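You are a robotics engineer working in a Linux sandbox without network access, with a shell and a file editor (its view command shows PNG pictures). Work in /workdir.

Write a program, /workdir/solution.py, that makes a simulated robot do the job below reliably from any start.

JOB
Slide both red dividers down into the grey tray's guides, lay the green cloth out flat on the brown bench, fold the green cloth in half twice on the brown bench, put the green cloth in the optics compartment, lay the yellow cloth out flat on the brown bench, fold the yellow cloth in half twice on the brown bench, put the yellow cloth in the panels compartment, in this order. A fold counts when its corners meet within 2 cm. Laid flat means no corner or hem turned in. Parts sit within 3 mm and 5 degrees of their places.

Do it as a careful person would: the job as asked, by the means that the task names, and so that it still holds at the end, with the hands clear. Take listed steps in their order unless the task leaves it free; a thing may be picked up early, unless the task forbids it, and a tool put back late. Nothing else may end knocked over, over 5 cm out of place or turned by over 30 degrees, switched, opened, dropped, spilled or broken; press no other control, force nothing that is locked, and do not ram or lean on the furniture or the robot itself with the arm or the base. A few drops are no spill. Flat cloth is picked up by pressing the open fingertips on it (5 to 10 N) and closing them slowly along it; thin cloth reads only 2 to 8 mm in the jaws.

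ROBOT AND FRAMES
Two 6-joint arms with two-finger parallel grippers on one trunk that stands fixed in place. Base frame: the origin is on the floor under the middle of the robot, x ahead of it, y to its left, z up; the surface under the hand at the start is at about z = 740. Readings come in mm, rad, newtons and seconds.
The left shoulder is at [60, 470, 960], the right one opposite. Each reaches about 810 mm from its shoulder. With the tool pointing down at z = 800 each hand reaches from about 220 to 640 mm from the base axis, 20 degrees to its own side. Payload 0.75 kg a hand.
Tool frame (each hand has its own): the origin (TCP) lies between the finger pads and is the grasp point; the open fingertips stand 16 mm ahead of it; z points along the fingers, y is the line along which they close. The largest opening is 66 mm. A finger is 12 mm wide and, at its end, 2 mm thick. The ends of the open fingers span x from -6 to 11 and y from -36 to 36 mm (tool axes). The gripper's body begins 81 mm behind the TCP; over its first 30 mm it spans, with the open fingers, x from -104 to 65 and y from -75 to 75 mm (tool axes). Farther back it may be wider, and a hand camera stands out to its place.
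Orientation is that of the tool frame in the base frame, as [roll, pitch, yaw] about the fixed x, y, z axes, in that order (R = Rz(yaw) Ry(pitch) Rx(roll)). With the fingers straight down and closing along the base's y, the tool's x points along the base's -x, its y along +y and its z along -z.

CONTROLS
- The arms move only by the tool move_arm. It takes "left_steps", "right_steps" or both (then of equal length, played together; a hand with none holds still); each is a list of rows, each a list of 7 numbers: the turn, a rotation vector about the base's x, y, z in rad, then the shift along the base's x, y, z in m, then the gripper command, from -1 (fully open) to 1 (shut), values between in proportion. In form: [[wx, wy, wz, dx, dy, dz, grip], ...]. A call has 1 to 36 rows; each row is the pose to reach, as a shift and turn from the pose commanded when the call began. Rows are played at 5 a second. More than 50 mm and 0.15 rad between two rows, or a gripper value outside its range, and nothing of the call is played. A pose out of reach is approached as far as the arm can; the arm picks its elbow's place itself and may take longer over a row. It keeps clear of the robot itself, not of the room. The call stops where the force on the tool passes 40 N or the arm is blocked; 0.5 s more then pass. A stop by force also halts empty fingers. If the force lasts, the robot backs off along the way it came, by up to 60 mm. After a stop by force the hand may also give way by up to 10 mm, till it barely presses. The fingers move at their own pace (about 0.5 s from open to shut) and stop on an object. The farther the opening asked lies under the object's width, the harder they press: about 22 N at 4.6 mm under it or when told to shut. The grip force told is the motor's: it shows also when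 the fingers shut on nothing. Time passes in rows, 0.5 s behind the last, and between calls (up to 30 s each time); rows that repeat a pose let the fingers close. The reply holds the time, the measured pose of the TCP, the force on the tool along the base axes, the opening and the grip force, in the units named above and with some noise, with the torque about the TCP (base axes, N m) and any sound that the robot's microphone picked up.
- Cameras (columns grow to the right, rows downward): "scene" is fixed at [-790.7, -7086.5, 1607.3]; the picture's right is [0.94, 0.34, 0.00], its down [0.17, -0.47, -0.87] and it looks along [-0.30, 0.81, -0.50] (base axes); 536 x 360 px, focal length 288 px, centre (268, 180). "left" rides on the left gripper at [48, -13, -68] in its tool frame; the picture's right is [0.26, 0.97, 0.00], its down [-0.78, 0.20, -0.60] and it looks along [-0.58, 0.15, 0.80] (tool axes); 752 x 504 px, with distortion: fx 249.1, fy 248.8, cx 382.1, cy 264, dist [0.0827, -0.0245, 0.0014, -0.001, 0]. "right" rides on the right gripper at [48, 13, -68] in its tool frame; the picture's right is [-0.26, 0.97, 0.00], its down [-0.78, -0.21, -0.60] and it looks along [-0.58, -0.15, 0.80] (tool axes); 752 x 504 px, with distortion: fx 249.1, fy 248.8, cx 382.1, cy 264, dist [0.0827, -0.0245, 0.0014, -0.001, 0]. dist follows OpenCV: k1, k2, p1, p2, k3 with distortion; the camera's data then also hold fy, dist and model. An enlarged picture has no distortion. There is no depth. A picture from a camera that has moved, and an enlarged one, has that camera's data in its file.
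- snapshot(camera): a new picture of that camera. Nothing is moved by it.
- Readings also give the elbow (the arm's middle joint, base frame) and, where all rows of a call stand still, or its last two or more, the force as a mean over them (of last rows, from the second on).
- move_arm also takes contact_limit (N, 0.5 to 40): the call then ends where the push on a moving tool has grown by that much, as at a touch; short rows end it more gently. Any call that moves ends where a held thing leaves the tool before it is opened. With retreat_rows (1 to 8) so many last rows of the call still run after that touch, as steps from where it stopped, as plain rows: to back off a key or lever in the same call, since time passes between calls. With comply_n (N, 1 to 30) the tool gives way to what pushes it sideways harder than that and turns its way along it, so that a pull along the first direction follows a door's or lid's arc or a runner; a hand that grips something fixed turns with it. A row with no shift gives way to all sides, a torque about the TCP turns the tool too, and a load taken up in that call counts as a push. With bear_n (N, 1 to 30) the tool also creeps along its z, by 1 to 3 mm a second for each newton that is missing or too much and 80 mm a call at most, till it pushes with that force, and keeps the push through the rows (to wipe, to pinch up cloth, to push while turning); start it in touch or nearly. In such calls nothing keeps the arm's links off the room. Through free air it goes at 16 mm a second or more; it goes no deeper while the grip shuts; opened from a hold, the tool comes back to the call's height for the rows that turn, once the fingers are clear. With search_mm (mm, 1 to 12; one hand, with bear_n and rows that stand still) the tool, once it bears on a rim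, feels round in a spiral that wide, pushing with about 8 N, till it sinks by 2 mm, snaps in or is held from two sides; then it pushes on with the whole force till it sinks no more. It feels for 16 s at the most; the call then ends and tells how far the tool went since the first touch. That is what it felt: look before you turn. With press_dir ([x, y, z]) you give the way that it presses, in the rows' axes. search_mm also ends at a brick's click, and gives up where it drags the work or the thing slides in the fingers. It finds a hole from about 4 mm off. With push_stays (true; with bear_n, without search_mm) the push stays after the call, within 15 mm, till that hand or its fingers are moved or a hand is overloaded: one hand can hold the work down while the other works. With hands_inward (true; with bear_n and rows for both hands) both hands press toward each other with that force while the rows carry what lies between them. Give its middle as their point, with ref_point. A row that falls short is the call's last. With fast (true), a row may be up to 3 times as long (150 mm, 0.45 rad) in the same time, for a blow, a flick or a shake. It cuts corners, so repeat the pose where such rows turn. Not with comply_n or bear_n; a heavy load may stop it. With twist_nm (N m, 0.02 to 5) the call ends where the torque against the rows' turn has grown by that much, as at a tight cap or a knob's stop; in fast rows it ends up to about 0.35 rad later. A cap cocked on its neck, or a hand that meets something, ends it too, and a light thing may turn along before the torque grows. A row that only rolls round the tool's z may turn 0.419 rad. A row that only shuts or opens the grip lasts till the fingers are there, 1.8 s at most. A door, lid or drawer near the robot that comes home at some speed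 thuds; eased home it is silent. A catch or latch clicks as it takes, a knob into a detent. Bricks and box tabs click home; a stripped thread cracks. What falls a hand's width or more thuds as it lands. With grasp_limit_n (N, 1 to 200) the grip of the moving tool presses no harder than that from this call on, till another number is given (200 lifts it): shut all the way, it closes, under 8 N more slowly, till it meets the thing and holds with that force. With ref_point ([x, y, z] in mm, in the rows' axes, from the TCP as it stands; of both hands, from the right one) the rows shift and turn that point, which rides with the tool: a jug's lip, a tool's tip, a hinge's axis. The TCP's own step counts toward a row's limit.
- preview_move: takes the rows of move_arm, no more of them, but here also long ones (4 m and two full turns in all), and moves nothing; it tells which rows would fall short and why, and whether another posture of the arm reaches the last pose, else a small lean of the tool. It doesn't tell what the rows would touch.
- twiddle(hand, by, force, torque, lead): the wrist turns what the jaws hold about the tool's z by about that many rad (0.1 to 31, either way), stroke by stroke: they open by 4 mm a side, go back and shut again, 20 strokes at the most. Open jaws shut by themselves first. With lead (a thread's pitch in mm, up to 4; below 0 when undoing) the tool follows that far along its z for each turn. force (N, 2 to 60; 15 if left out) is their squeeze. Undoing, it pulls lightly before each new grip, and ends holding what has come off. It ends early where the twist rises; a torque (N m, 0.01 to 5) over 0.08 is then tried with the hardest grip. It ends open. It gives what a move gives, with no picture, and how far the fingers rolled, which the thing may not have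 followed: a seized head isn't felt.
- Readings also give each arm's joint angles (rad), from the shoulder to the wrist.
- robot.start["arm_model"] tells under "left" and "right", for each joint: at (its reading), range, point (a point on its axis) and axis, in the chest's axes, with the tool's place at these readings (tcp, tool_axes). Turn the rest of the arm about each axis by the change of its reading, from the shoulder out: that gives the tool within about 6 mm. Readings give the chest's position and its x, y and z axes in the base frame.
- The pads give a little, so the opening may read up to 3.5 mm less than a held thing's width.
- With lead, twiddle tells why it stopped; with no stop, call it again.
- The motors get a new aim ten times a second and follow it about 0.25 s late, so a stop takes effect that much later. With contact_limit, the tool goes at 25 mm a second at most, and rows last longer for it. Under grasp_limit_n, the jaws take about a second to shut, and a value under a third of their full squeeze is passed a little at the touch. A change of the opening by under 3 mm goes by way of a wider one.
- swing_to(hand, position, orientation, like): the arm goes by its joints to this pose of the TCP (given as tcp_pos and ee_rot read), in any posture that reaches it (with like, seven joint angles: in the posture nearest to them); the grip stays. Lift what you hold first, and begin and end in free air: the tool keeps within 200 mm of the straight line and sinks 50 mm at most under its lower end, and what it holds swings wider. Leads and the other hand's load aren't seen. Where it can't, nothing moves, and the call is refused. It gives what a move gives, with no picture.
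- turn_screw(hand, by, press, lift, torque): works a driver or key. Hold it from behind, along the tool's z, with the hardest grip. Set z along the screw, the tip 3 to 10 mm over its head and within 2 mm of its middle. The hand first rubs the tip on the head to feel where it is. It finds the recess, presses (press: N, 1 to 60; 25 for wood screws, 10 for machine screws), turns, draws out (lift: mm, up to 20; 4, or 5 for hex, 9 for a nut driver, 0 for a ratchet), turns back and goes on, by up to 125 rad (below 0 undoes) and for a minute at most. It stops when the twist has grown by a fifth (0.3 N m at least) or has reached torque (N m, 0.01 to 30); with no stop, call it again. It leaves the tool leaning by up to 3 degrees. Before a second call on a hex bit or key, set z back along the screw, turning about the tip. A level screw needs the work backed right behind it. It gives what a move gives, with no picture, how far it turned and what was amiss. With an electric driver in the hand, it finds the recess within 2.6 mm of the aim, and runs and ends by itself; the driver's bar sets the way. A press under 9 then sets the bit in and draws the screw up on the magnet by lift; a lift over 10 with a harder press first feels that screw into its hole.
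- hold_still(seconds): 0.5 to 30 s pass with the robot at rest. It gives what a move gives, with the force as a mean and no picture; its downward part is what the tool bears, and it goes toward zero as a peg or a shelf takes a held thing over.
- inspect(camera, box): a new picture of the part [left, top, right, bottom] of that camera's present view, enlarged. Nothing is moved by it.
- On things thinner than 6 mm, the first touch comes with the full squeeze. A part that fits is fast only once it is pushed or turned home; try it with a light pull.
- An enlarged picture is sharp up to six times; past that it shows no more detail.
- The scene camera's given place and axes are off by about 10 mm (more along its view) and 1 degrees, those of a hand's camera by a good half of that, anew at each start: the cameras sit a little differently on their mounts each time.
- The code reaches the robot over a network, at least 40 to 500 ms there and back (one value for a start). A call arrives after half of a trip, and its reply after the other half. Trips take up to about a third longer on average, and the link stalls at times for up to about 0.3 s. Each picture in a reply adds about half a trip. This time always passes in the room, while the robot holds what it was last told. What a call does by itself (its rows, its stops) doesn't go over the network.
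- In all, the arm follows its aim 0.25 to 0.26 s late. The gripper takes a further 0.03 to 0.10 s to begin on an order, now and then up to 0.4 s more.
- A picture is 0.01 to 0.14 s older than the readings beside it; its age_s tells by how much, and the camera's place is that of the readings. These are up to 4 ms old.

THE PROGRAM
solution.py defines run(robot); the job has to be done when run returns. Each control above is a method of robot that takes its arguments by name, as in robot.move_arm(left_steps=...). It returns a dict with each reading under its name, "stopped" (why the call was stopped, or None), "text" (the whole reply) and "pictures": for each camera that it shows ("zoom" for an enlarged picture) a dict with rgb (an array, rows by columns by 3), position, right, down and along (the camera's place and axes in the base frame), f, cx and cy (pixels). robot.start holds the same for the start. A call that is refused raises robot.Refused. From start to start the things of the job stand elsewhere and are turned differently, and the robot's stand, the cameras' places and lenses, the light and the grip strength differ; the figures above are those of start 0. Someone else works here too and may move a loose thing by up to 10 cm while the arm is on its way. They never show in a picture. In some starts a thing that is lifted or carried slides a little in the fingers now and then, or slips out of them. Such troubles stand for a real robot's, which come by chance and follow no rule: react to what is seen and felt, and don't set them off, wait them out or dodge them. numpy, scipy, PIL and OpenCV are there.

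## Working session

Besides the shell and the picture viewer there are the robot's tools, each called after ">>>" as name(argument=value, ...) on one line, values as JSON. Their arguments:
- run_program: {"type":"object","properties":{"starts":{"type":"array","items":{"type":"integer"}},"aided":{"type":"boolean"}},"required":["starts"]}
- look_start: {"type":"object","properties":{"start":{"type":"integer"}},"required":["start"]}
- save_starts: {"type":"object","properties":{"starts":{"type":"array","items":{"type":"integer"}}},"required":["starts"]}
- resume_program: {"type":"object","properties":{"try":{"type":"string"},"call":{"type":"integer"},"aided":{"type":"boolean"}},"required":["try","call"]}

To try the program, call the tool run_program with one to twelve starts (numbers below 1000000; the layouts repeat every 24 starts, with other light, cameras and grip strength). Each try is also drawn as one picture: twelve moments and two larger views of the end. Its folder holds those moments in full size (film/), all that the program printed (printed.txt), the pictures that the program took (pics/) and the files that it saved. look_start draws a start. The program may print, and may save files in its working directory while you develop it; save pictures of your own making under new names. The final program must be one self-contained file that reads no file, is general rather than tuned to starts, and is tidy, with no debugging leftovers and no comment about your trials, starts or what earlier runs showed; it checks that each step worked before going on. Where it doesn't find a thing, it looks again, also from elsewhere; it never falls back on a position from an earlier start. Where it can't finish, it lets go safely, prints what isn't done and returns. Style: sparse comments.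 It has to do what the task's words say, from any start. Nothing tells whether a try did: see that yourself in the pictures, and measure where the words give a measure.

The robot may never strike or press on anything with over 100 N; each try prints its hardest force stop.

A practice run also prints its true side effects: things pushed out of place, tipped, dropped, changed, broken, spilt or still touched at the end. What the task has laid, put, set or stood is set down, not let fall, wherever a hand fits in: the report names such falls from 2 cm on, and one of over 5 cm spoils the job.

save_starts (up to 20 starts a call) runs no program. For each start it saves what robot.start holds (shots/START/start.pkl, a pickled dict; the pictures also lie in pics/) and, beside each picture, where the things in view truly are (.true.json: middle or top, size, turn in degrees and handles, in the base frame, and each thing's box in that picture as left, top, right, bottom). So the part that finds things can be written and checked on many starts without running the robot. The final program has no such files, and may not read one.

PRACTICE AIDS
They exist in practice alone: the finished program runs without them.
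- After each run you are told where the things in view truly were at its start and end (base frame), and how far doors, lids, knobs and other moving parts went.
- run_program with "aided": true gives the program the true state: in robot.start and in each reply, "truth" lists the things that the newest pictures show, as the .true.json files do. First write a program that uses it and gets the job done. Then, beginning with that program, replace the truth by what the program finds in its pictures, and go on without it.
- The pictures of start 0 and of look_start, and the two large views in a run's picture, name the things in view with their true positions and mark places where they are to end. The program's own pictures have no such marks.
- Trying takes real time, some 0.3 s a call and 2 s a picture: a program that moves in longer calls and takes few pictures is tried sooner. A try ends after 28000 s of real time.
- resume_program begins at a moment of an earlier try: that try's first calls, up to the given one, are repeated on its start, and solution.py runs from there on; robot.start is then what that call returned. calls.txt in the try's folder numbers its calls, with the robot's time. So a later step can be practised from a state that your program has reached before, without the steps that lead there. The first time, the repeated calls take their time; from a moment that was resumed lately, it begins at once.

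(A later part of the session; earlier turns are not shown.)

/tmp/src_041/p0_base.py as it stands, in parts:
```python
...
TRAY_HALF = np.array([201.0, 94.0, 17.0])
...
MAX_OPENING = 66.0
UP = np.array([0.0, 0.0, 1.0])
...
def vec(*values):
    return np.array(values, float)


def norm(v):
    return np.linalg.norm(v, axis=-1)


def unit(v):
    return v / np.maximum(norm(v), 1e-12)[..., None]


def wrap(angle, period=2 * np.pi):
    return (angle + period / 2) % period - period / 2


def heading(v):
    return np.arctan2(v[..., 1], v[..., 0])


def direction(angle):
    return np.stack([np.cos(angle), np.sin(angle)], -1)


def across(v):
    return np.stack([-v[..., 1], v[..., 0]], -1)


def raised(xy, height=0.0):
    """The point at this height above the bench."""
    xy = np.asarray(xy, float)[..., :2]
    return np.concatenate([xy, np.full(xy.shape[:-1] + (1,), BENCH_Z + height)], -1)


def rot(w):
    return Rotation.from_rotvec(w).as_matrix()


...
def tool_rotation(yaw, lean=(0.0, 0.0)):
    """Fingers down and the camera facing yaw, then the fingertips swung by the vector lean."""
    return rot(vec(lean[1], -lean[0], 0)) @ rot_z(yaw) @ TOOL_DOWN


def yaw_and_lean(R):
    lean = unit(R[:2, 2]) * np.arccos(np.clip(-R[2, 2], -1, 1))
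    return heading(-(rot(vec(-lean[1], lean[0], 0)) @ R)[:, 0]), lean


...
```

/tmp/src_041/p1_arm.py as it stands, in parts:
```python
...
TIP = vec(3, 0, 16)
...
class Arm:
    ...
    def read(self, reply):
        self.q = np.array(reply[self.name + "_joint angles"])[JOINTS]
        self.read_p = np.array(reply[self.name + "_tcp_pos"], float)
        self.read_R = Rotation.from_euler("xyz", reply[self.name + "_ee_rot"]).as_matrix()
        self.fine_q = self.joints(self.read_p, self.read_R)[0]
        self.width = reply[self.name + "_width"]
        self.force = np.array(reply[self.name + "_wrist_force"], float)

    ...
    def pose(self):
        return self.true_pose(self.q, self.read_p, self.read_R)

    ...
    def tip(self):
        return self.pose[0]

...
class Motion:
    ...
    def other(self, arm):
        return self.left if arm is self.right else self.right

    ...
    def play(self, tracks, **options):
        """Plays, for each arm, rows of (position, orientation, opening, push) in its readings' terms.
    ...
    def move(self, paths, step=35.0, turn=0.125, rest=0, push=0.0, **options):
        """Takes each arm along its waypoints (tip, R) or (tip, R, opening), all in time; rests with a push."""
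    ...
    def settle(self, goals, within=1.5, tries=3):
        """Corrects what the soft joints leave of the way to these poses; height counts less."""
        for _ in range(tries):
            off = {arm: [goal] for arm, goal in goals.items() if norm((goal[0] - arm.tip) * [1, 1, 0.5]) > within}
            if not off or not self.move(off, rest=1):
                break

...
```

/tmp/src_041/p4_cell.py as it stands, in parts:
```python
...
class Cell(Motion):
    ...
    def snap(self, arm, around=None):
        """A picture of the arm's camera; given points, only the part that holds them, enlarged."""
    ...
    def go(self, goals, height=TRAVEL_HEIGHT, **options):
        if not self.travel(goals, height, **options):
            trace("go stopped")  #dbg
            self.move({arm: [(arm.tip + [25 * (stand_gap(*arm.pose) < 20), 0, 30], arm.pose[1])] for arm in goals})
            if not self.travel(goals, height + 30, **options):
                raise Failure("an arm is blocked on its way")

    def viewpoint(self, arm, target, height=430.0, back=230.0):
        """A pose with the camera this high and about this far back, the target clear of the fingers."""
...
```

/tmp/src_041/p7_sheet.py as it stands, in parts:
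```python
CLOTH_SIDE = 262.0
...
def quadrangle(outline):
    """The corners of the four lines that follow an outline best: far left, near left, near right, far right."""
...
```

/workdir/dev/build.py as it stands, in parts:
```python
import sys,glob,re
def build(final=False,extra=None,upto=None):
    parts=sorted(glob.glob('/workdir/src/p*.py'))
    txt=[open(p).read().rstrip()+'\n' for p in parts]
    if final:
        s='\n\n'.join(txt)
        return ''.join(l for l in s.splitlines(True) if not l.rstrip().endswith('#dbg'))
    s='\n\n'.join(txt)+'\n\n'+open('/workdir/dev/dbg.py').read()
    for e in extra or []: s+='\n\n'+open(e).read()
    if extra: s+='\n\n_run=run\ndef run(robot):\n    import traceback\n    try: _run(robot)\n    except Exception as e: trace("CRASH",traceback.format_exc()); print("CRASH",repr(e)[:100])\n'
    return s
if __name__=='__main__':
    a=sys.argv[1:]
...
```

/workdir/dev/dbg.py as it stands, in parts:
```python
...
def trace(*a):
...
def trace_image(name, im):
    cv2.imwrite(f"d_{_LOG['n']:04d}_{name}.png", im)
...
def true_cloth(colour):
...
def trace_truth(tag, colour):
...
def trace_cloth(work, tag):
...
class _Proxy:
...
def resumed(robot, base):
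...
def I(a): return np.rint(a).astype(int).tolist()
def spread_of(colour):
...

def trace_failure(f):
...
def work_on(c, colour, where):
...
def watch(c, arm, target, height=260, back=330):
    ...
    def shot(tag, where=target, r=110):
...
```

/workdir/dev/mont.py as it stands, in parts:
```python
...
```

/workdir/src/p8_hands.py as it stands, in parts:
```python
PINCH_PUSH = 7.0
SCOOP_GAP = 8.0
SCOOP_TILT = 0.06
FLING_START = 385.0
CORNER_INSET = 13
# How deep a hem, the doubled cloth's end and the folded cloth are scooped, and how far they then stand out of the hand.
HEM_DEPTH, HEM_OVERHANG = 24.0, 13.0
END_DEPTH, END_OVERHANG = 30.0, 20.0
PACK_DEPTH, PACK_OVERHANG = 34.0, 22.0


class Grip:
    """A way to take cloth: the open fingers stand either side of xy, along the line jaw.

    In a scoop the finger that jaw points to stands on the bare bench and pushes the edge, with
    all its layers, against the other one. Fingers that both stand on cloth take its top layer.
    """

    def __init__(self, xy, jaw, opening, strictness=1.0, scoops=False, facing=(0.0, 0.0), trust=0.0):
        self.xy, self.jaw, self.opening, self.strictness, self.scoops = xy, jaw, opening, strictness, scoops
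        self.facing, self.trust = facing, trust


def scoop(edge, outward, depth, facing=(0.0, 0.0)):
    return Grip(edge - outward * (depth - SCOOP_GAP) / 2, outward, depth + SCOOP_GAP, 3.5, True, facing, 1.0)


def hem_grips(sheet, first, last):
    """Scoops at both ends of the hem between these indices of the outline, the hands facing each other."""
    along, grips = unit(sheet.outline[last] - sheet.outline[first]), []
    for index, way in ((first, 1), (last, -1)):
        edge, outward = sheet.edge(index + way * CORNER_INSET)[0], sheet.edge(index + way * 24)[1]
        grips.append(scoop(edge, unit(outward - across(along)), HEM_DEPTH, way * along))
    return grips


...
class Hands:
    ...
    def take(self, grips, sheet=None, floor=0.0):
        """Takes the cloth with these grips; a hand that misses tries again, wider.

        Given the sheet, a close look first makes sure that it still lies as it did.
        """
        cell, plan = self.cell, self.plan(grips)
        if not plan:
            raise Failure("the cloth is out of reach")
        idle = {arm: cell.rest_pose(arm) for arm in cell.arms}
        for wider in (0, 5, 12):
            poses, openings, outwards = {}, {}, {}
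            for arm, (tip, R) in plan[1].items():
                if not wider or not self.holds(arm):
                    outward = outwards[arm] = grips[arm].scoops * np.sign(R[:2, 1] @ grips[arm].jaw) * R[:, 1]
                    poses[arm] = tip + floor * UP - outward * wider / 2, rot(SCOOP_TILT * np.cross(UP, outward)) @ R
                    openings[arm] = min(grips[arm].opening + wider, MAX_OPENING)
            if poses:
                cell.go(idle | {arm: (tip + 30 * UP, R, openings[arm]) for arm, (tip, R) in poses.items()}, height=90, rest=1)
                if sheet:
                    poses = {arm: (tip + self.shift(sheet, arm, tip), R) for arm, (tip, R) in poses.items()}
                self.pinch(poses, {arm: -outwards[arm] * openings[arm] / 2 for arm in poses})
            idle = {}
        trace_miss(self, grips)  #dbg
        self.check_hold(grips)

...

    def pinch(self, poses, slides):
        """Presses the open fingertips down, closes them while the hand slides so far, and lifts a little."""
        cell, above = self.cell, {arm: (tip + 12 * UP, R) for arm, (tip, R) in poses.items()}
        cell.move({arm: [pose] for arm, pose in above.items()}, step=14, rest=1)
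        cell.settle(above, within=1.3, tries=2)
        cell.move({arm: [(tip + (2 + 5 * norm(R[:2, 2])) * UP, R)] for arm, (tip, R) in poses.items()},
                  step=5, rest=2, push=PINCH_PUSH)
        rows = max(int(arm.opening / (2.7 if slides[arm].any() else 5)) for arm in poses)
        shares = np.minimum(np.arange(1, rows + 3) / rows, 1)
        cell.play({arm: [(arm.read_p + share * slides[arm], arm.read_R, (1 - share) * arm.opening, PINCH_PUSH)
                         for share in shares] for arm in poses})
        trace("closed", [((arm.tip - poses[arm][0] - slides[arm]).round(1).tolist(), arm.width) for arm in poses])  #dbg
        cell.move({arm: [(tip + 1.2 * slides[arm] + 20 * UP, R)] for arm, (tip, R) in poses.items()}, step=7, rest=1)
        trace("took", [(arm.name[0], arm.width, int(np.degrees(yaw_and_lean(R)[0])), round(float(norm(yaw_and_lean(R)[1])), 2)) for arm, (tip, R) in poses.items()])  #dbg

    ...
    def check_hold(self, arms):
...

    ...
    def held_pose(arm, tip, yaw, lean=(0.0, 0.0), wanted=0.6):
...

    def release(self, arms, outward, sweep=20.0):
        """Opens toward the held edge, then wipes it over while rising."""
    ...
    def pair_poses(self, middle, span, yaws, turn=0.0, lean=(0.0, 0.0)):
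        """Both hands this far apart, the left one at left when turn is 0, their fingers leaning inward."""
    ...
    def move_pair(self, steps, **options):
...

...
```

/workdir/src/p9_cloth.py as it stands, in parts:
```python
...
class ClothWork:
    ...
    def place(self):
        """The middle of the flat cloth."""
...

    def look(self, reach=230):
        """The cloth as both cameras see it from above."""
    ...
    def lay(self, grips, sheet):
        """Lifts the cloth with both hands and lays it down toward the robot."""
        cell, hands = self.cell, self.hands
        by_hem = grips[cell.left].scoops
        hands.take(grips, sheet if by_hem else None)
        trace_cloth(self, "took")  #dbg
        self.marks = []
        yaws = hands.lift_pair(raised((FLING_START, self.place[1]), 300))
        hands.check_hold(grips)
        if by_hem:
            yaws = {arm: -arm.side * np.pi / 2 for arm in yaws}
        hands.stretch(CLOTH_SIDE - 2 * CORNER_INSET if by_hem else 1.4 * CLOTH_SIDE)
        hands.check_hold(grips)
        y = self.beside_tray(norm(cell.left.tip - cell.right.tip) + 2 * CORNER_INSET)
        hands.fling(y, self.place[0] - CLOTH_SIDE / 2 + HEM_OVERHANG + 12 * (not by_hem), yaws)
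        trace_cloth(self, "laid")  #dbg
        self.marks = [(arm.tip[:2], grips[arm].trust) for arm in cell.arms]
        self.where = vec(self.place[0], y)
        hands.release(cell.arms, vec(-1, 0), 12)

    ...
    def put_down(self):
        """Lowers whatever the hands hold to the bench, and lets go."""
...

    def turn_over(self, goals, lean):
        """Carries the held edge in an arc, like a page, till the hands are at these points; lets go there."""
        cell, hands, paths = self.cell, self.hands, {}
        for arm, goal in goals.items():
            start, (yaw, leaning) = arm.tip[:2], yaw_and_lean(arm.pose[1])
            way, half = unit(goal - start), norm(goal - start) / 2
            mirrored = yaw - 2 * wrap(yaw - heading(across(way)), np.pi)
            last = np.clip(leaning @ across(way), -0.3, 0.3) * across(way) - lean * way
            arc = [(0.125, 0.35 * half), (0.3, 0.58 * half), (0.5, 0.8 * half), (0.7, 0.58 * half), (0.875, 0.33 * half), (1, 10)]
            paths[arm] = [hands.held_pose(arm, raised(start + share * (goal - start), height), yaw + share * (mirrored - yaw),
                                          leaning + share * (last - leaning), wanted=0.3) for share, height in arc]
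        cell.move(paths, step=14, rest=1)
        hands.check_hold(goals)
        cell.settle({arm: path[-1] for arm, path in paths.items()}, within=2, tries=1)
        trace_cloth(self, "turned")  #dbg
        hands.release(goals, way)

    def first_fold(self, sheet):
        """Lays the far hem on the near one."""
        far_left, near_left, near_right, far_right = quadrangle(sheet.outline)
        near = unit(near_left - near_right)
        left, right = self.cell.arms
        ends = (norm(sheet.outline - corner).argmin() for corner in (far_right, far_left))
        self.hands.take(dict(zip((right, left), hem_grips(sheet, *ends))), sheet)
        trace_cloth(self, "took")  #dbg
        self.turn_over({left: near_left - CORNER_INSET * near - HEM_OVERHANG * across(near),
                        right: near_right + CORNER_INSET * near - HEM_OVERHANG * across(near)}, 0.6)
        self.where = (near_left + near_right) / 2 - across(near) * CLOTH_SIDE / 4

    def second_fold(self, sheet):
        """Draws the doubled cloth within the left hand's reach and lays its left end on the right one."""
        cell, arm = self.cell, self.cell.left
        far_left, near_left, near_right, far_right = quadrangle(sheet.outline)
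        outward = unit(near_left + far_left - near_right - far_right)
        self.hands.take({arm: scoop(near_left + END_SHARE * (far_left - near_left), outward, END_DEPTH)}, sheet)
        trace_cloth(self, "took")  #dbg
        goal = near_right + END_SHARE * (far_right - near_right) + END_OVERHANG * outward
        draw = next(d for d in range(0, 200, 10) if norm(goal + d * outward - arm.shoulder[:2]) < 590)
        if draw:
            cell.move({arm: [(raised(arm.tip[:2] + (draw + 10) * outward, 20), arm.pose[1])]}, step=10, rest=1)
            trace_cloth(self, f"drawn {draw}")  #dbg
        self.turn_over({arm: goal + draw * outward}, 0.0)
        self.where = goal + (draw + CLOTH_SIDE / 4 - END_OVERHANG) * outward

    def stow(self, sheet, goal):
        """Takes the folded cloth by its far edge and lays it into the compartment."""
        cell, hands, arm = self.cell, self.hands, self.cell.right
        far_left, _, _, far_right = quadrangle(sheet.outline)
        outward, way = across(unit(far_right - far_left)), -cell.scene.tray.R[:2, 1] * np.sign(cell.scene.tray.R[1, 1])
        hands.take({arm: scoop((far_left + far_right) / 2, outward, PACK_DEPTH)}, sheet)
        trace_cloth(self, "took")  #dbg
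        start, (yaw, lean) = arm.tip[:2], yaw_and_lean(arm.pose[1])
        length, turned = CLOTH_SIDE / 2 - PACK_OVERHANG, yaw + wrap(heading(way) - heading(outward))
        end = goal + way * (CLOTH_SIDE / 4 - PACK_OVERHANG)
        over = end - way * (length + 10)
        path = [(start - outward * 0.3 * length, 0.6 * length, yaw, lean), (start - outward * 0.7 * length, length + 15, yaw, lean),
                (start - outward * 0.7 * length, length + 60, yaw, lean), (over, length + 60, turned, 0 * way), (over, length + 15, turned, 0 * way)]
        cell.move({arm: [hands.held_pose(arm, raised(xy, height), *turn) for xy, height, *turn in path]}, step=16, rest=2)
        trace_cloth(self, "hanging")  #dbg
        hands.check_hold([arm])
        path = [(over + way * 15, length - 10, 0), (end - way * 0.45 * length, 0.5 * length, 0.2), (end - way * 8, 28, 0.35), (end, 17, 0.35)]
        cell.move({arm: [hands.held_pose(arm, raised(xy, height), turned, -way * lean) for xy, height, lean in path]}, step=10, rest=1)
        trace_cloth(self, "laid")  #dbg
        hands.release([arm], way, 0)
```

```bash
cd /workdir; cut -c1-220 runs/045_start4/out.txt | tail -n +3 | head -30; python dev/mont.py 3 480 $(ls runs/045_start4/d_* | tail -n +2)
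```

```text
[557s c5 r50] shift [-1.23  0.64] 0.43
[563s c8 r59] closed [([4.7, 3.8, 3.1], 6.8)]
[564s c9 r61] took [('l', 1.6, 6, 0.06)]
[564s c10 r62] took l[310, 102, 16]w1.6 [[256, 117, 1], [252, 114, 18], [273, -130, 14], [290, -127, 1]] 0.49 22.0
[574s c16 r81] turned l[335, -50, 12]w1.6 [[223, 52, -2], [270, -65, 27], [261, -93, 11], [279, -85, 2]] 0.36 27.0
[582s c23 r93] look green area 0.337 sure 0.97 sides [160. 201. 126. 142.] gaps [ 1.7 30.7  0.1  3.6] [[389, 45], [236, 93], [274, -104], [400, -96]]
[582s c23 r93]    truth [[228, 35, -1], [276, -88, 16], [269, -104, 14], [282, -94, 1]] 0.35 28.0
[582s c23 r93] RES F2 max 146 pairs [17. 18.] open 0.35 top 28.0
```

View /tmp/a.png

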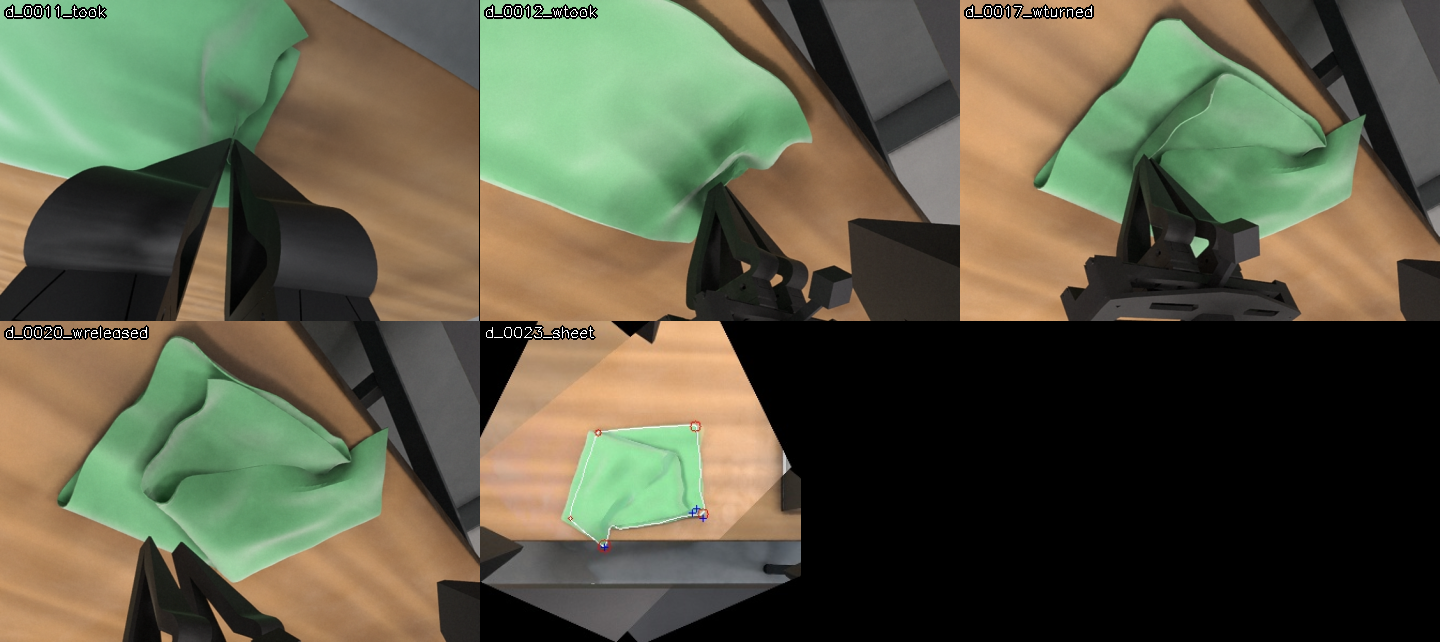

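```bash
cd /workdir; python - <<'E'
p='src/p8_hands.py'; s=open(p).read()
s=s.replace("SCOOP_TILT = 0.06\n","MOST_TILT = 0.3\n")
a=s.index("class Grip:"); b=s.index("def hem_grips")
s=s[:a]+'''class Grip:
    """A way to take cloth: the open fingers stand either side of xy, along the line jaw.

    In a scoop the finger that jaw points to stands a step lower, on the bare bench, and pushes the
    edge, with all its layers, against the other one. Fingers that both stand on cloth take its top layer.
    """

    def __init__(self, xy, jaw, opening, strictness=1.0, step=0.0, facing=(0.0, 0.0), trust=0.0):
        self.xy, self.jaw, self.opening, self.strictness, self.step = xy, jaw, opening, strictness, step
        self.facing, self.trust, self.scoops = facing, trust, step > 0


def scoop(edge, outward, depth, facing=(0.0, 0.0), step=1.9):
    return Grip(edge - outward * (depth - SCOOP_GAP) / 2, outward, depth + SCOOP_GAP, 3.5, step, facing, 1.0)


def tilt_turn(outward, step, opening):
    """The turn that sets the outer finger this step lower."""
    return rot(min(step / max(opening, 1), MOST_TILT) * np.cross(UP, outward))


'''+s[b:]
s=s.replace('''                    poses[arm] = tip + floor * UP - outward * wider / 2, rot(SCOOP_TILT * np.cross(UP, outward)) @ R
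                    openings[arm] = min(grips[arm].opening + wider, MAX_OPENING)
''','''                    openings[arm] = min(grips[arm].opening + wider, MAX_OPENING)
                    poses[arm] = tip + floor * UP - outward * wider / 2, tilt_turn(outward, grips[arm].step, openings[arm]) @ R
''')
s=s.replace("self.pinch(poses, {arm: -outwards[arm] * openings[arm] / 2 for arm in poses})","self.pinch(poses, outwards, {arm: grips[arm].step for arm in poses})")
a=s.index("    def pinch"); b=s.index("        trace(\"closed\"")
s=s[:a]+'''    def pinch(self, poses, outwards, steps):
        """Presses the open fingertips down, closes them, in a scoop toward the inner one, and lifts a little."""
        cell, above = self.cell, {arm: (tip + 12 * UP, R) for arm, (tip, R) in poses.items()}
        cell.move({arm: [pose] for arm, pose in above.items()}, step=14, rest=1)
        cell.settle(above, within=1.3, tries=2)
        cell.move({arm: [(tip + (2 + 5 * norm(R[:2, 2])) * UP, R)] for arm, (tip, R) in poses.items()},
                  step=5, rest=2, push=PINCH_PUSH)
        slides, tracks = {arm: -outwards[arm] * arm.opening / 2 for arm in poses}, {arm: [] for arm in poses}
        rows = max(int(arm.opening / (2.7 if steps[arm] else 5)) for arm in poses)
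        for arm in poses:
            level = tilt_turn(outwards[arm], steps[arm], arm.opening).T @ arm.read_R
            for share in np.minimum(np.arange(1, rows + 3) / rows, 1):
                R = tilt_turn(outwards[arm], steps[arm], max((1 - share) * arm.opening, 12)) @ level
                tracks[arm].append((arm.read_p + share * slides[arm] + (arm.read_R - R) @ TIP, R, (1 - share) * arm.opening, PINCH_PUSH))
        cell.play(tracks)
'''+s[b:]
open(p,'w').write(s)
E
cat > dev/x20.py <<'E'
def run(robot):
    c=resumed(robot,'042_start4'); w=work_on(c,'green',(330,0)); h=w.hands; arm=c.left
    sheet=w.look(190); fl,nl,nr,fr=quadrangle(sheet.outline); outward=unit(nl+fl-nr-fr)
    R=tool_rotation(0.); mid=(fl+nl)/2
    for xy in (mid+25*outward,mid-40*outward,mid+25*outward,mid-40*outward):
        c.go({arm:(raised(xy,15),R,0)},rest=1); zs=[]
        for push in (3,7,12):
            c.move({arm:[(raised(xy,2),R)]},step=5,rest=3,push=push); zs.append((round(arm.tip[2]-740,1),round(arm.force[2],1)))
        trace('RES z',I(xy),np.array(zs).tolist()); c.move({arm:[(raised(xy,30),R)]},step=10)
    for arm,edge,out,depth,step in ((c.left,mid,outward,26,4.),(c.right,(fr+nr)/2,-outward,34,4.)):
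        sheet=w.look(190); old=c.rest_pose; shot=watch(c,c.other(arm),edge)
        h.take({arm:scoop(edge,out,depth,step=step)},sheet); trace_cloth(w,'took'); trace_image('took',c.snap(arm).rgb[...,::-1])
        c.move({arm:[(raised(arm.tip[:2]-15*out,60),arm.pose[1])]},step=10,rest=1); trace_cloth(w,'up'); trace_image('up',c.snap(arm).rgb[...,::-1])
        c.move({arm:[(raised(edge-13*out,10),arm.pose[1])]},step=10,rest=1); h.release([arm],out); shot('rel',edge); c.rest_pose=old
E
python dev/build.py dev/x20.py
```

```text
built 2116 lines
```

>>> resume_program(try="042_start4", call=317, aided=true)

```text
start 4: the program ran to its end; ended at 639 s after 61 calls; force stops 0; side effects: none; picture: runs/046_start4/film.png
truly, at the start (base frame, mm): divider middle [348.0, -4.0, 762.0], turned 78.0 degrees; divider middle [535.0, -49.0, 762.0], turned 160.0 degrees; green cloth middle [342.0, 351.0, 758.0], its own corners [[341.0, 342.0, 740.0], [301.0, 293.0, 761.0], [333.0, 328.0, 807.0], [436.0, 407.0, 741.0]], 26% lying open; brown bench top [585.0, 0.0, 740.0], turned -90.0 degrees; optics compartment top [365.0, -310.0, 744.0], turned -90.0 degrees; yellow cloth middle [586.0, 267.0, 756.0], its own corners [[526.0, 355.0, 746.0], [574.0, 286.0, 740.0], [597.0, 140.0, 741.0], [635.0, 279.0, 750.0]], 22% lying open; panels compartment top [589.0, -310.0, 744.0], turned -90.0 degrees; cloth tray middle [477.0, -310.0, 757.0], turned -90.0 degrees
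truly, at the end (base frame, mm): divider middle [498.0, -310.0, 766.0], turned 90.0 degrees; divider middle [456.0, -310.0, 766.0], turned 90.0 degrees; green cloth middle [322.0, -2.0, 743.0], its own corners [[255.0, 122.0, 741.0], [243.0, 119.0, 748.0], [265.0, -135.0, 749.0], [291.0, -136.0, 743.0]], 52% lying open; brown bench top [585.0, 0.0, 740.0], turned -90.0 degrees; optics compartment top [365.0, -310.0, 744.0], turned -90.0 degrees; yellow cloth middle [591.0, 338.0, 754.0], its own corners [[582.0, 351.0, 740.0], [589.0, 335.0, 741.0], [650.0, 283.0, 741.0], [620.0, 352.0, 748.0]], 20% lying open; panels compartment top [589.0, -310.0, 744.0], turned -90.0 degrees; cloth tray middle [477.0, -310.0, 757.0], turned -90.0 degrees
```

```bash
cd /workdir; cut -c1-220 runs/046_start4/out.txt | grep -v "look\|truth" | head -30; python dev/mont.py 3 480 $(ls runs/046_start4/d_* | grep -v sheet)
```

```text
[561s c7 r7] RES z [308, 155] [[0.0, 4.9], [0.4, 0.2], [1.0, 0.5]]
[570s c12 r16] RES z [316, 90] [[1.5, 4.9], [1.5, 6.9], [1.4, 11.6]]
[578s c17 r21] RES z [308, 155] [[1.1, 0.8], [1.2, 0.8], [0.2, 1.0]]
[587s c22 r30] RES z [316, 90] [[1.7, 7.9], [1.6, 8.9], [1.6, 12.1]]
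[596s c28 r37] shift [-0.62  0.98] 0.41
[602s c31 r45] closed [([0.9, 3.9, 2.2], 5.5)]
[603s c32 r47] took [('l', 1.9, 6, 0.12)]
[603s c33 r48] took l[310, 101, 17]w1.9 [[261, 120, 3], [253, 113, 17], [274, -133, 14], [290, -130, 1]] 0.48 25.0
[606s c36 r54] up l[310, 87, 57]w1.9 [[257, 103, 46], [245, 89, 52], [274, -133, 15], [290, -130, 1]] 0.45 62.0
[619s c46 r68] shift [-0.47  0.15] 0.42
[628s c51 r77] closed [([2.9, -2.8, 3.8], 4.6)]
[630s c52 r80] took [('r', 2.2, 6, 0.1)]
[630s c53 r81] took r[334, -92, 20]w2.2 [[256, 123, 1], [245, 120, 8], [283, -120, 24], [290, -105, 14]] 0.47 32.0
[632s c56 r86] up r[332, -78, 58]w2.2 [[256, 123, 1], [245, 120, 8], [266, -105, 52], [289, -96, 53]] 0.43 70.0
```

View /tmp/a.png

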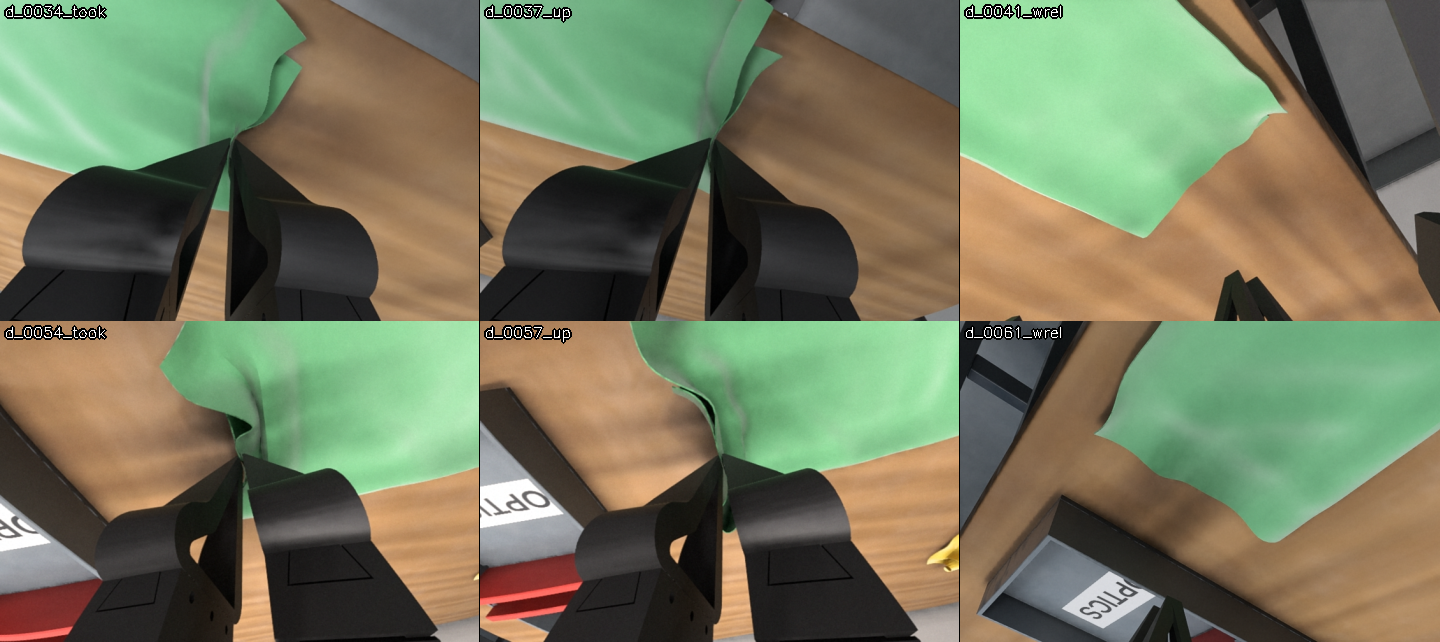

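```bash
cd /workdir; cat > dev/x21.py <<'E'
def now(c):
    c.snap(c.left); t=true_cloth('green'); return t[0]-[0,0,740]
def run(robot):
    c=resumed(robot,'040_start4'); w=work_on(c,'green',(400,0)); h=w.hands; L,R=c.arms
    out=vec(-1,0,0)
    def go(shift,opening,step,rest=0):
        c.move({a:[(a.tip+shift,a.pose[1],opening)] for a in c.arms},step=step,rest=rest)
    def old(): yield go(9*out+2*UP,20,3.5,1); yield go(20*out+12*UP,20,11); yield go(48*UP,20,11)
    def up(): yield go(0*out+2*UP,30,3.5,2); yield go(60*UP,30,8)
    def back(): yield go(5*out+2*UP,24,3.5,2); yield go(12*out+40*UP,24,8); yield go(30*UP,24,11)
    def wipe(): yield go(-4*out,24,3.5,2); yield go(42*out-3*UP,24,6); yield go(50*UP,24,11)
    for k,(rel,lean) in enumerate(((old,.3),(up,.0),(wipe,.0),(back,.3),(old,.3),(wipe,.0))):
        sheet=w.look(); fl,nl,nr,fr=quadrangle(sheet.outline)
        ends=[norm(sheet.outline-p).argmin() for p in (nl,nr)]
        try: h.take(dict(zip((L,R),hem_grips(sheet,*ends))),sheet)
        except Failure as f: trace_failure(f); w.put_down(); continue
        yaws={a:-a.side*np.pi/2 for a in c.arms}
        h.move_pair([h.pair_poses(raised((x,0),z),234,yaws,lean=(lean,0)) for x,z in ((330,60),(400,130),(350,60),(315,20),(300,10))],step=18,rest=1)
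        t0=now(c); near=np.argsort(t0[:,0])[:2]; near=near[np.argsort(-t0[near,1])]; far=[i for i in range(4) if i not in near]
        tips=np.array([a.tip-[0,0,740] for a in c.arms]); log=[I(t0[near]-tips)]
        for j,_ in enumerate(rel()):
            t=now(c); log.append(I(t[near]-tips))
            if j==0:
                ims=[c.snap(a,a.tip+np.array([[s,0,0] for s in (-45,45)]+[[0,s,0] for s in (-25,25)])).rgb[...,::-1] for a in c.arms]
                trace_image(rel.__name__,np.hstack([cv2.resize(i,(600,402)) for i in ims]))
        trace('RES',rel.__name__,I(tips[:,2]),*log,'far moved',I((t-t0)[far,0]))
    w.look()
E
python dev/build.py dev/x21.py
```

```text
built 2129 lines
```

>>> resume_program(try="040_start4", call=288, aided=true)

```text
start 4: the program ran to its end; ended at 686 s after 134 calls; force stops 0; side effects: none; picture: runs/047_start4/film.png
truly, at the start (base frame, mm): divider middle [348.0, -4.0, 762.0], turned 78.0 degrees; divider middle [535.0, -49.0, 762.0], turned 160.0 degrees; green cloth middle [342.0, 351.0, 758.0], its own corners [[341.0, 342.0, 740.0], [301.0, 293.0, 761.0], [333.0, 328.0, 807.0], [436.0, 407.0, 741.0]], 26% lying open; brown bench top [585.0, 0.0, 740.0], turned -90.0 degrees; optics compartment top [365.0, -310.0, 744.0], turned -90.0 degrees; yellow cloth middle [586.0, 267.0, 756.0], its own corners [[526.0, 355.0, 746.0], [574.0, 286.0, 740.0], [597.0, 140.0, 741.0], [635.0, 279.0, 750.0]], 22% lying open; panels compartment top [589.0, -310.0, 744.0], turned -90.0 degrees; cloth tray middle [477.0, -310.0, 757.0], turned -90.0 degrees
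truly, at the end (base frame, mm): divider middle [498.0, -310.0, 766.0], turned 90.0 degrees; divider middle [456.0, -310.0, 766.0], turned 90.0 degrees; green cloth middle [356.0, 6.0, 742.0], its own corners [[261.0, 130.0, 747.0], [487.0, 128.0, 741.0], [474.0, -135.0, 741.0], [279.0, -116.0, 741.0]], 84% lying open; brown bench top [585.0, 0.0, 740.0], turned -90.0 degrees; optics compartment top [365.0, -310.0, 744.0], turned -90.0 degrees; yellow cloth middle [591.0, 338.0, 754.0], its own corners [[582.0, 351.0, 740.0], [589.0, 335.0, 741.0], [650.0, 283.0, 741.0], [620.0, 352.0, 748.0]], 20% lying open; panels compartment top [589.0, -310.0, 744.0], turned -90.0 degrees; cloth tray middle [477.0, -310.0, 757.0], turned -90.0 degrees
```

```bash
cd /workdir; cut -c1-240 runs/047_start4/out.txt | grep -v "shift\|truth\|closed" | head -40; python dev/mont.py 2 760 $(ls runs/047_start4/d_* | grep -v sheet)
```

```text
[513s c3 r3] look green area 0.990 sure 1.00 sides [259. 257. 255. 266.] gaps [2.9 1.4 4.8 2.7] [[517, 141], [259, 122], [283, -135], [537, -125]]
[524s c10 r15] took [('l', 1.6, -84, 0.06), ('r', 1.1, 92, 0.16)]
[535s c20 r32] RES old [10, 12] [[0, 15, -3], [-1, -4, 6]] [[-18, 10, 8], [-20, -12, 3]] [[-27, 10, -9], [-26, -11, -4]] [[-27, 10, -9], [-26, -11, -4]] far moved [0, 0]
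[538s c23 r35] look green area 0.952 sure 1.00 sides [244. 254. 256. 267.] gaps [3.9 7.7 6.8 3.6] [[510, 142], [267, 119], [280, -135], [536, -124]]
[549s c30 r50] took [('l', 1.9, -91, 0.06), ('r', 1.3, 88, 0.31)]
[558s c38 r67] RES up [12, 11] [[0, 17, -8], [-1, -14, 15]] [[-7, 12, 2], [-15, -16, 1]] [[-17, 11, 2], [-28, -13, -10]] far moved [0, 1]
[561s c41 r70] look green area 0.864 sure 1.00 sides [217. 242. 247. 265.] gaps [3.5 0.3 2.2 4.9] [[494, 142], [279, 111], [281, -132], [528, -121]]
[574s c50 r86] STOP stopped in row 3 (right hand): the held thing left the tool; the commanded pose is now the measured one
[576s c51 r88] took [('l', 2.2, -89, 0.06), ('r', 0.0, 86, 0.31)]
[585s c57 r102] took [('r', 0.0, 86, 0.3)]
[606s c68 r125] look green area 0.848 sure 1.00 sides [213. 226. 259. 268.] gaps [5.  1.  6.8 7.6] [[494, 142], [283, 109], [268, -116], [527, -124]]
[619s c77 r142] took [('l', 1.9, -104, 0.16), ('r', 1.1, 84, 0.31)]
[629s c87 r161] RES back [14, 13] [[-6, 31, 16], [-2, -2, 8]] [[-6, 29, -2], [-2, -6, -11]] [[-33, 19, 1], [-21, 1, -12]] [[-33, 19, 1], [-21, 1, -12]] far moved [0, 1]
[632s c90 r164] look green area 0.802 sure 1.00 sides [210. 238. 220. 267.] gaps [6.9 3.9 1.2 6.8] [[498, 148], [290, 124], [296, -114], [516, -119]]
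[645s c99 r182] took [('l', 1.5, -94, 0.06), ('r', 1.6, 93, 0.16)]
[655s c109 r202] RES old [12, 12] [[12, -3, -12], [-14, 0, -8]] [[-3, 10, -11], [-27, 4, -10]] [[-3, 11, -11], [-31, 5, -9]] [[-3, 11, -11], [-31, 6, -8]] far moved [0, 0]
[658s c112 r204] look green area 0.802 sure 1.00 sides [220. 247. 199. 273.] gaps [8.3 6.  1.6 3.9] [[503, 133], [283, 128], [292, -118], [490, -139]]
[672s c121 r222] took [('l', 2.1, -94, 0.06), ('r', 1.6, 97, 0.16)]
[682s c131 r243] RES wipe [12, 11] [[2, 20, 6], [0, 6, -2]] [[-12, 15, -9], [-9, 1, -10]] [[-35, 15, -7], [-22, 0, -10]] [[-39, 15, -5], [-21, 0, -10]] far moved [-18, -7]
[685s c134 r246] look green area 0.849 sure 1.00 sides [226. 248. 227. 268.] gaps [7.2 2.8 0.6 3.4] [[488, 134], [262, 132], [251, -116], [477, -133]]
```

View /tmp/a.png

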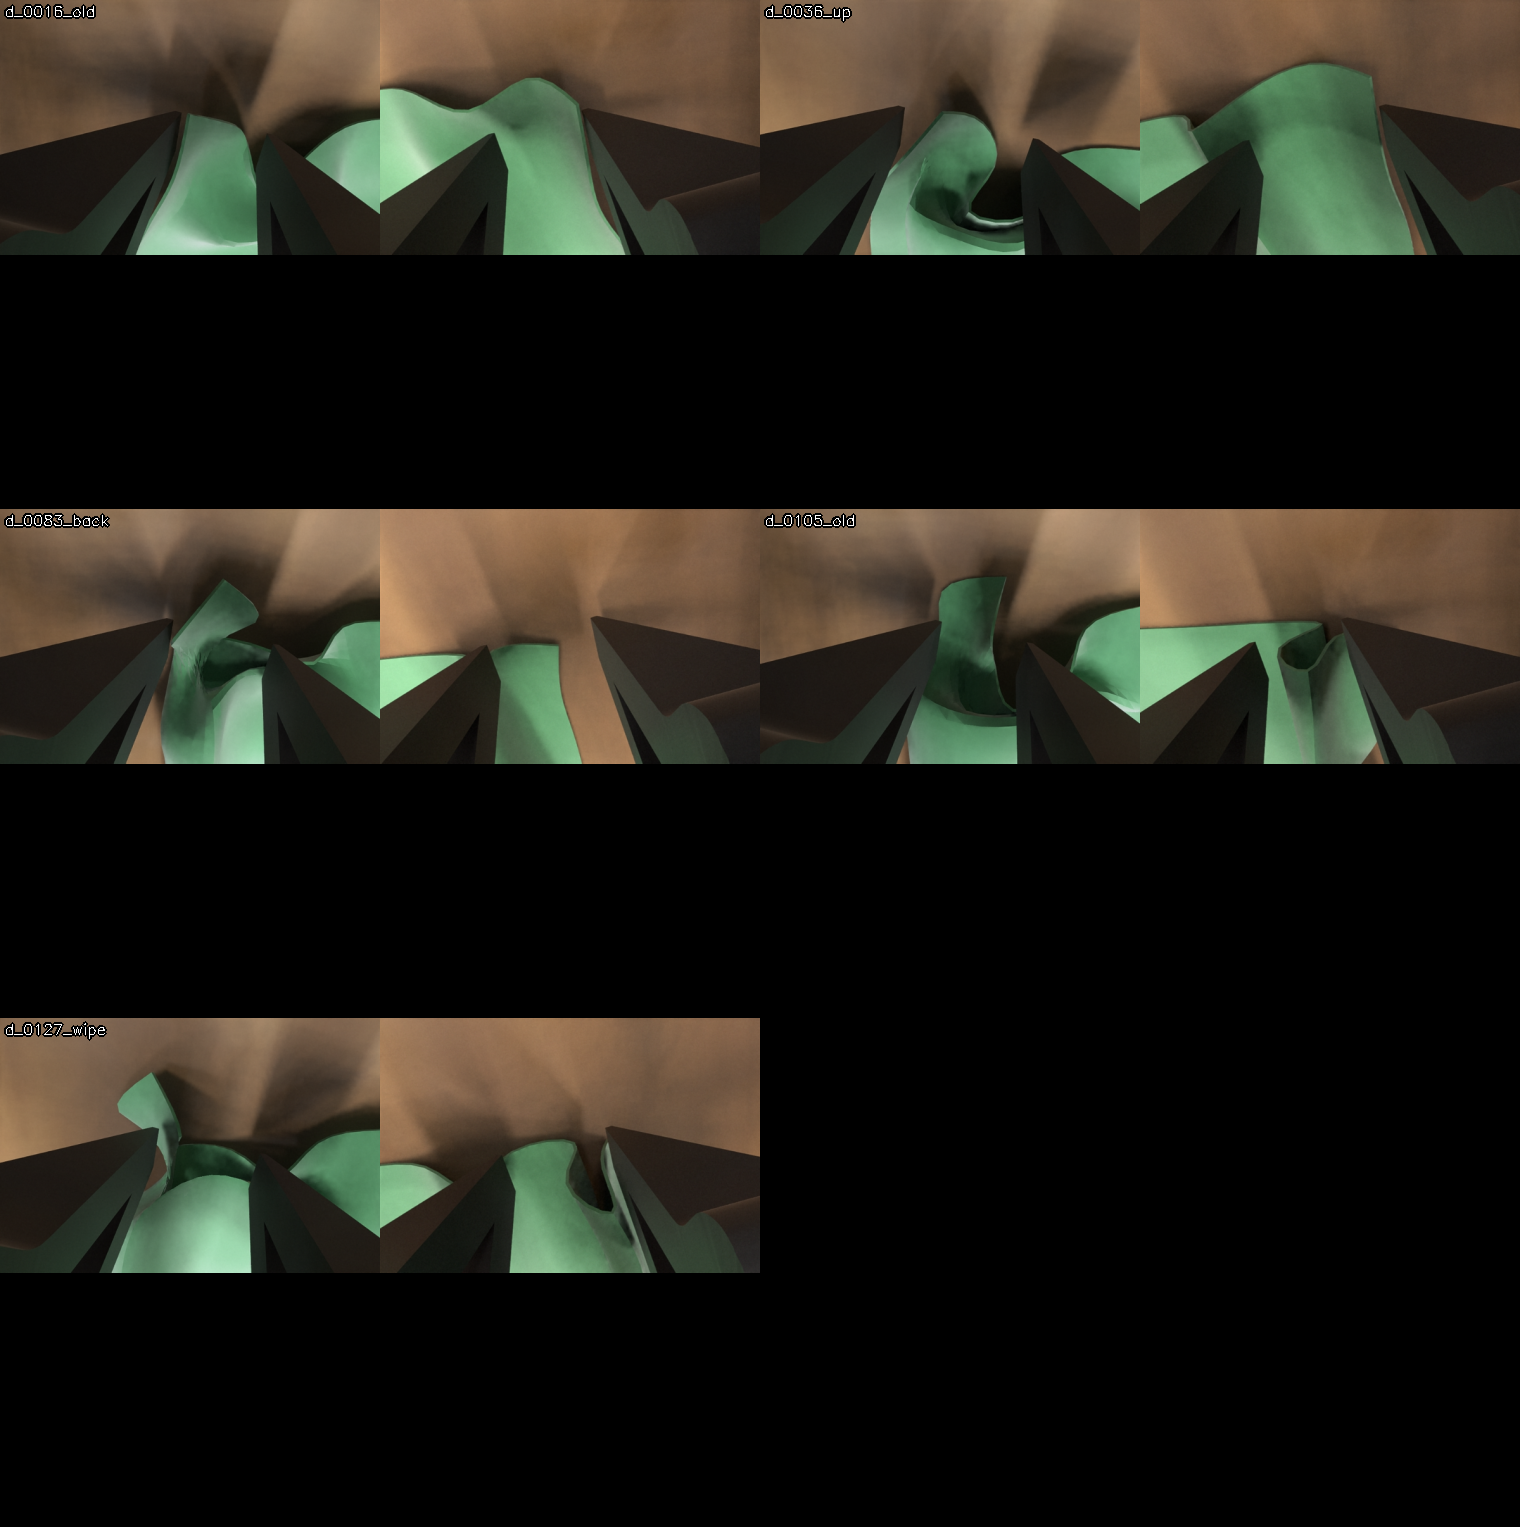

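```bash
cd /workdir; python - <<'E'
p='src/p8_hands.py'; s=open(p).read()
s=s.replace('''HEM_DEPTH, HEM_OVERHANG = 24.0, 13.0
END_DEPTH, END_OVERHANG = 30.0, 20.0
PACK_DEPTH, PACK_OVERHANG = 34.0, 22.0''','''HEM_DEPTH, HEM_OVERHANG = 24.0, 24.0
END_DEPTH, END_OVERHANG = 26.0, 22.0
PACK_DEPTH, PACK_OVERHANG = 30.0, 22.0''')
open(p,'w').write(s)
p='src/p9_cloth.py'; s=open(p).read()
s=s.replace("self.place[0] - CLOTH_SIDE / 2 + HEM_OVERHANG + 12 * (not by_hem)","self.place[0] - CLOTH_SIDE / 2 + (15 if by_hem else 25)")
s=s.replace("def turn_over(self, goals, lean):","def turn_over(self, goals, lean, floor):").replace("(1, 10)]","(1, floor)]")
s=s.replace("- HEM_OVERHANG * across(near)}, 0.6)","- HEM_OVERHANG * across(near)}, 0.6, 10)").replace("self.turn_over({arm: goal + draw * outward}, 0.0)","self.turn_over({arm: goal + draw * outward}, 0.0, 13)")
s=s.replace("outward, END_DEPTH)}, sheet)","outward, END_DEPTH, step=4)}, sheet)")
a=s.index("    def stow(")
s=s[:a]+'''    def stow(self, sheet, goal):
        """Takes the folded cloth by its last crease and draws it over the tray's rim into the compartment."""
        cell, hands, arm = self.cell, self.hands, self.cell.right
        far_left, near_left, near_right, far_right = quadrangle(sheet.outline)
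        outward, way = unit(near_left + far_left - near_right - far_right), cell.scene.tray.R[:2, 1] * np.sign(cell.scene.tray.R[1, 1])
        hands.take({arm: scoop((far_left + near_left) / 2, outward, PACK_DEPTH, step=6)}, sheet)
        trace_cloth(self, "took")  #dbg
        start, (yaw, lean) = arm.tip[:2], yaw_and_lean(arm.pose[1])
        length, turned = CLOTH_SIDE / 2 - PACK_OVERHANG, yaw - wrap(yaw - heading(across(way)), np.pi)
        rim, end = goal - way * TRAY_HALF[1], goal + way * (CLOTH_SIDE / 4 - PACK_OVERHANG)
        path = [(start, 0.6 * length, yaw, lean), (start - outward * 0.3 * length, length + 15, yaw, lean),
                (start - outward * 0.4 * length, length + 70, yaw, lean), (rim - way * 35, length + 70, turned, 0 * way)]
        cell.move({arm: [hands.held_pose(arm, raised(xy, height), *turn) for xy, height, *turn in path]}, step=16, rest=2)
        trace_cloth(self, "hanging")  #dbg
        hands.check_hold([arm])
        path = [(rim - way * 35, length + 14), (rim, length + 8), (rim + way * 45, 85), (rim + way * 90, 48), (end - way * 8, 24), (end, 17)]
        cell.move({arm: [hands.held_pose(arm, raised(xy, height), turned) for xy, height in path]}, step=10, rest=1)
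        trace_cloth(self, "laid")  #dbg
        hands.release([arm], way, 0)
'''
open(p,'w').write(s)
E
cat > dev/x16.py <<'E'
def run(robot):
    c=resumed(robot,'040_start4'); w=work_on(c,'green',(400,0))
    sheet=w.look(); trace('RES flat',spread_of(w.colour))
    w.first_fold(sheet); sheet=w.look(190); trace('RES F1',spread_of(w.colour))
    w.second_fold(sheet); sheet=w.look(150); trace('RES F2',spread_of(w.colour))
    t=c.scene.tray; goal=sorted([t.centre[:2]+s*112*t.R[:2,0] for s in (1,-1)],key=lambda p:p[0])[0]
    w.stow(sheet,goal); c.go({c.right:(*c.viewpoint(c.right,raised(goal),height=280,back=60),66)},rest=1)
    trace_image('tray',c.snap(c.right,raised(goal+120*direction(np.arange(8)*np.pi/4))).rgb[...,::-1]); trace('RES stow',spread_of(w.colour)); trace_truth('END '+str(I(goal)),w.colour)
E
python dev/build.py dev/x16.py
```

```text
built 2109 lines
```

>>> resume_program(try="040_start4", call=288, aided=true)

```text
start 4: the program ran to its end; ended at 607 s after 56 calls; force stops 0; side effects: none; picture: runs/048_start4/film.png
truly, at the start (base frame, mm): divider middle [348.0, -4.0, 762.0], turned 78.0 degrees; divider middle [535.0, -49.0, 762.0], turned 160.0 degrees; green cloth middle [342.0, 351.0, 758.0], its own corners [[341.0, 342.0, 740.0], [301.0, 293.0, 761.0], [333.0, 328.0, 807.0], [436.0, 407.0, 741.0]], 26% lying open; brown bench top [585.0, 0.0, 740.0], turned -90.0 degrees; optics compartment top [365.0, -310.0, 744.0], turned -90.0 degrees; yellow cloth middle [586.0, 267.0, 756.0], its own corners [[526.0, 355.0, 746.0], [574.0, 286.0, 740.0], [597.0, 140.0, 741.0], [635.0, 279.0, 750.0]], 22% lying open; panels compartment top [589.0, -310.0, 744.0], turned -90.0 degrees; cloth tray middle [477.0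, -310.0, 757.0], turned -90.0 degrees
truly, at the end (base frame, mm): divider middle [498.0, -310.0, 766.0], turned 90.0 degrees; divider middle [456.0, -310.0, 766.0], turned 90.0 degrees; green cloth middle [372.0, -330.0, 763.0], its own corners [[284.0, -335.0, 753.0], [404.0, -379.0, 745.0], [351.0, -304.0, 745.0], [303.0, -379.0, 757.0]], 28% lying open; brown bench top [585.0, 0.0, 740.0], turned -90.0 degrees; optics compartment top [365.0, -310.0, 744.0], turned -90.0 degrees; yellow cloth middle [591.0, 338.0, 754.0], its own corners [[582.0, 351.0, 740.0], [589.0, 335.0, 741.0], [650.0, 283.0, 741.0], [620.0, 352.0, 748.0]], 20% lying open; panels compartment top [589.0, -310.0, 744.0], turned -90.0 degrees; cloth tray middle [477.0, -310.0, 757.0], turned -90.0 degrees
```

```bash
cd /workdir; cut -c1-200 runs/048_start4/out.txt | grep -v "shift\|closed" | tail -n +3| head -40; cd runs/048_start4; python ../../dev/mont.py 3 460 $(ls pics/*_left.png pics/*_right.png| sort | tail -n 8 | grep -v xx) d_*tray.png
```

```text
[513s c3 r2] RES flat max 375 pairs [249. 261.] open 0.97 top 10.0
[526s c12 r17] took [('r', 1.9, 91, 0.31), ('l', 0.8, -85, 0.16)]
[526s c13 r17] took l[486, 124, 11]w0.8 r[504, -111, 17]w1.9 [[260, 116, 2], [485, 134, 14], [505, -118, 23], [296, -136, 6]] 0.84 30.0
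[533s c16 r30] turned l[284, 109, 9]w0.6 r[305, -119, 10]w1.9 [[258, 116, 1], [283, 119, 13], [303, -125, 16], [292, -136, 4]] 0.48 21.0
[541s c21 r37] look green area 0.492 sure 1.00 sides [131. 258. 124. 265.] gaps [3.6 1.2 3.4 7.1] [[392, 133], [262, 115], [296, -141], [420, -130]]
[541s c21 r37]    truth [[257, 115, 1], [271, 117, 7], [292, -132, 17], [292, -137, 3]] 0.49 17.0
[541s c21 r37] RES F1 max 255 pairs [15. 15.] open 0.49 top 17.0
[553s c27 r51] took [('l', 1.6, 6, 0.12)]
[553s c28 r52] took l[326, 95, 18]w1.6 [[261, 113, 1], [271, 101, 28], [292, -132, 17], [292, -137, 3]] 0.46 28.0
[556s c30 r57] drawn 70 l[316, 173, 18]w1.6 [[248, 178, 1], [258, 173, 21], [288, -74, 16], [288, -79, 3]] 0.48 25.0
[562s c33 r72] turned l[349, -45, 14]w1.6 [[281, -41, 24], [294, -68, 10], [281, -82, 13], [285, -83, 4]] 0.28 29.0
[571s c38 r80] look green area 0.274 sure 1.00 sides [140. 130. 130. 145.] gaps [6.5 1.2 7.3 3.8] [[418, 60], [279, 42], [282, -88], [413, -85]]
[571s c38 r80]    truth [[283, -54, 20], [292, -69, 3], [280, -82, 12], [285, -83, 4]] 0.28 29.0
[571s c38 r80] RES F2 max 33 pairs [ 9. 16.] open 0.28 top 29.0
[585s c46 r101] took [('r', 8.2, 1, 0.48)]
[585s c47 r102] took r[351, 14, 19]w8.2 [[280, -61, 19], [288, -80, 3], [276, -92, 12], [280, -93, 4]] 0.25 33.0
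[594s c50 r123] hanging r[369, -440, 180]w8.2 [[333, -457, 97], [405, -377, 5], [361, -299, 5], [300, -385, 70]] 0.22 201.0
[601s c52 r138] laid r[367, -264, 19]w8.2 [[286, -334, 14], [405, -377, 5], [352, -303, 5], [304, -377, 17]] 0.25 68.0
[607s c56 r143] RES stow max 128 pairs [48. 74.] open 0.28 top 66.0
[607s c56 r143] END [367, -310] [[285, -334, 13], [405, -378, 5], [352, -303, 5], [304, -378, 17]] 0.28 66.0
```

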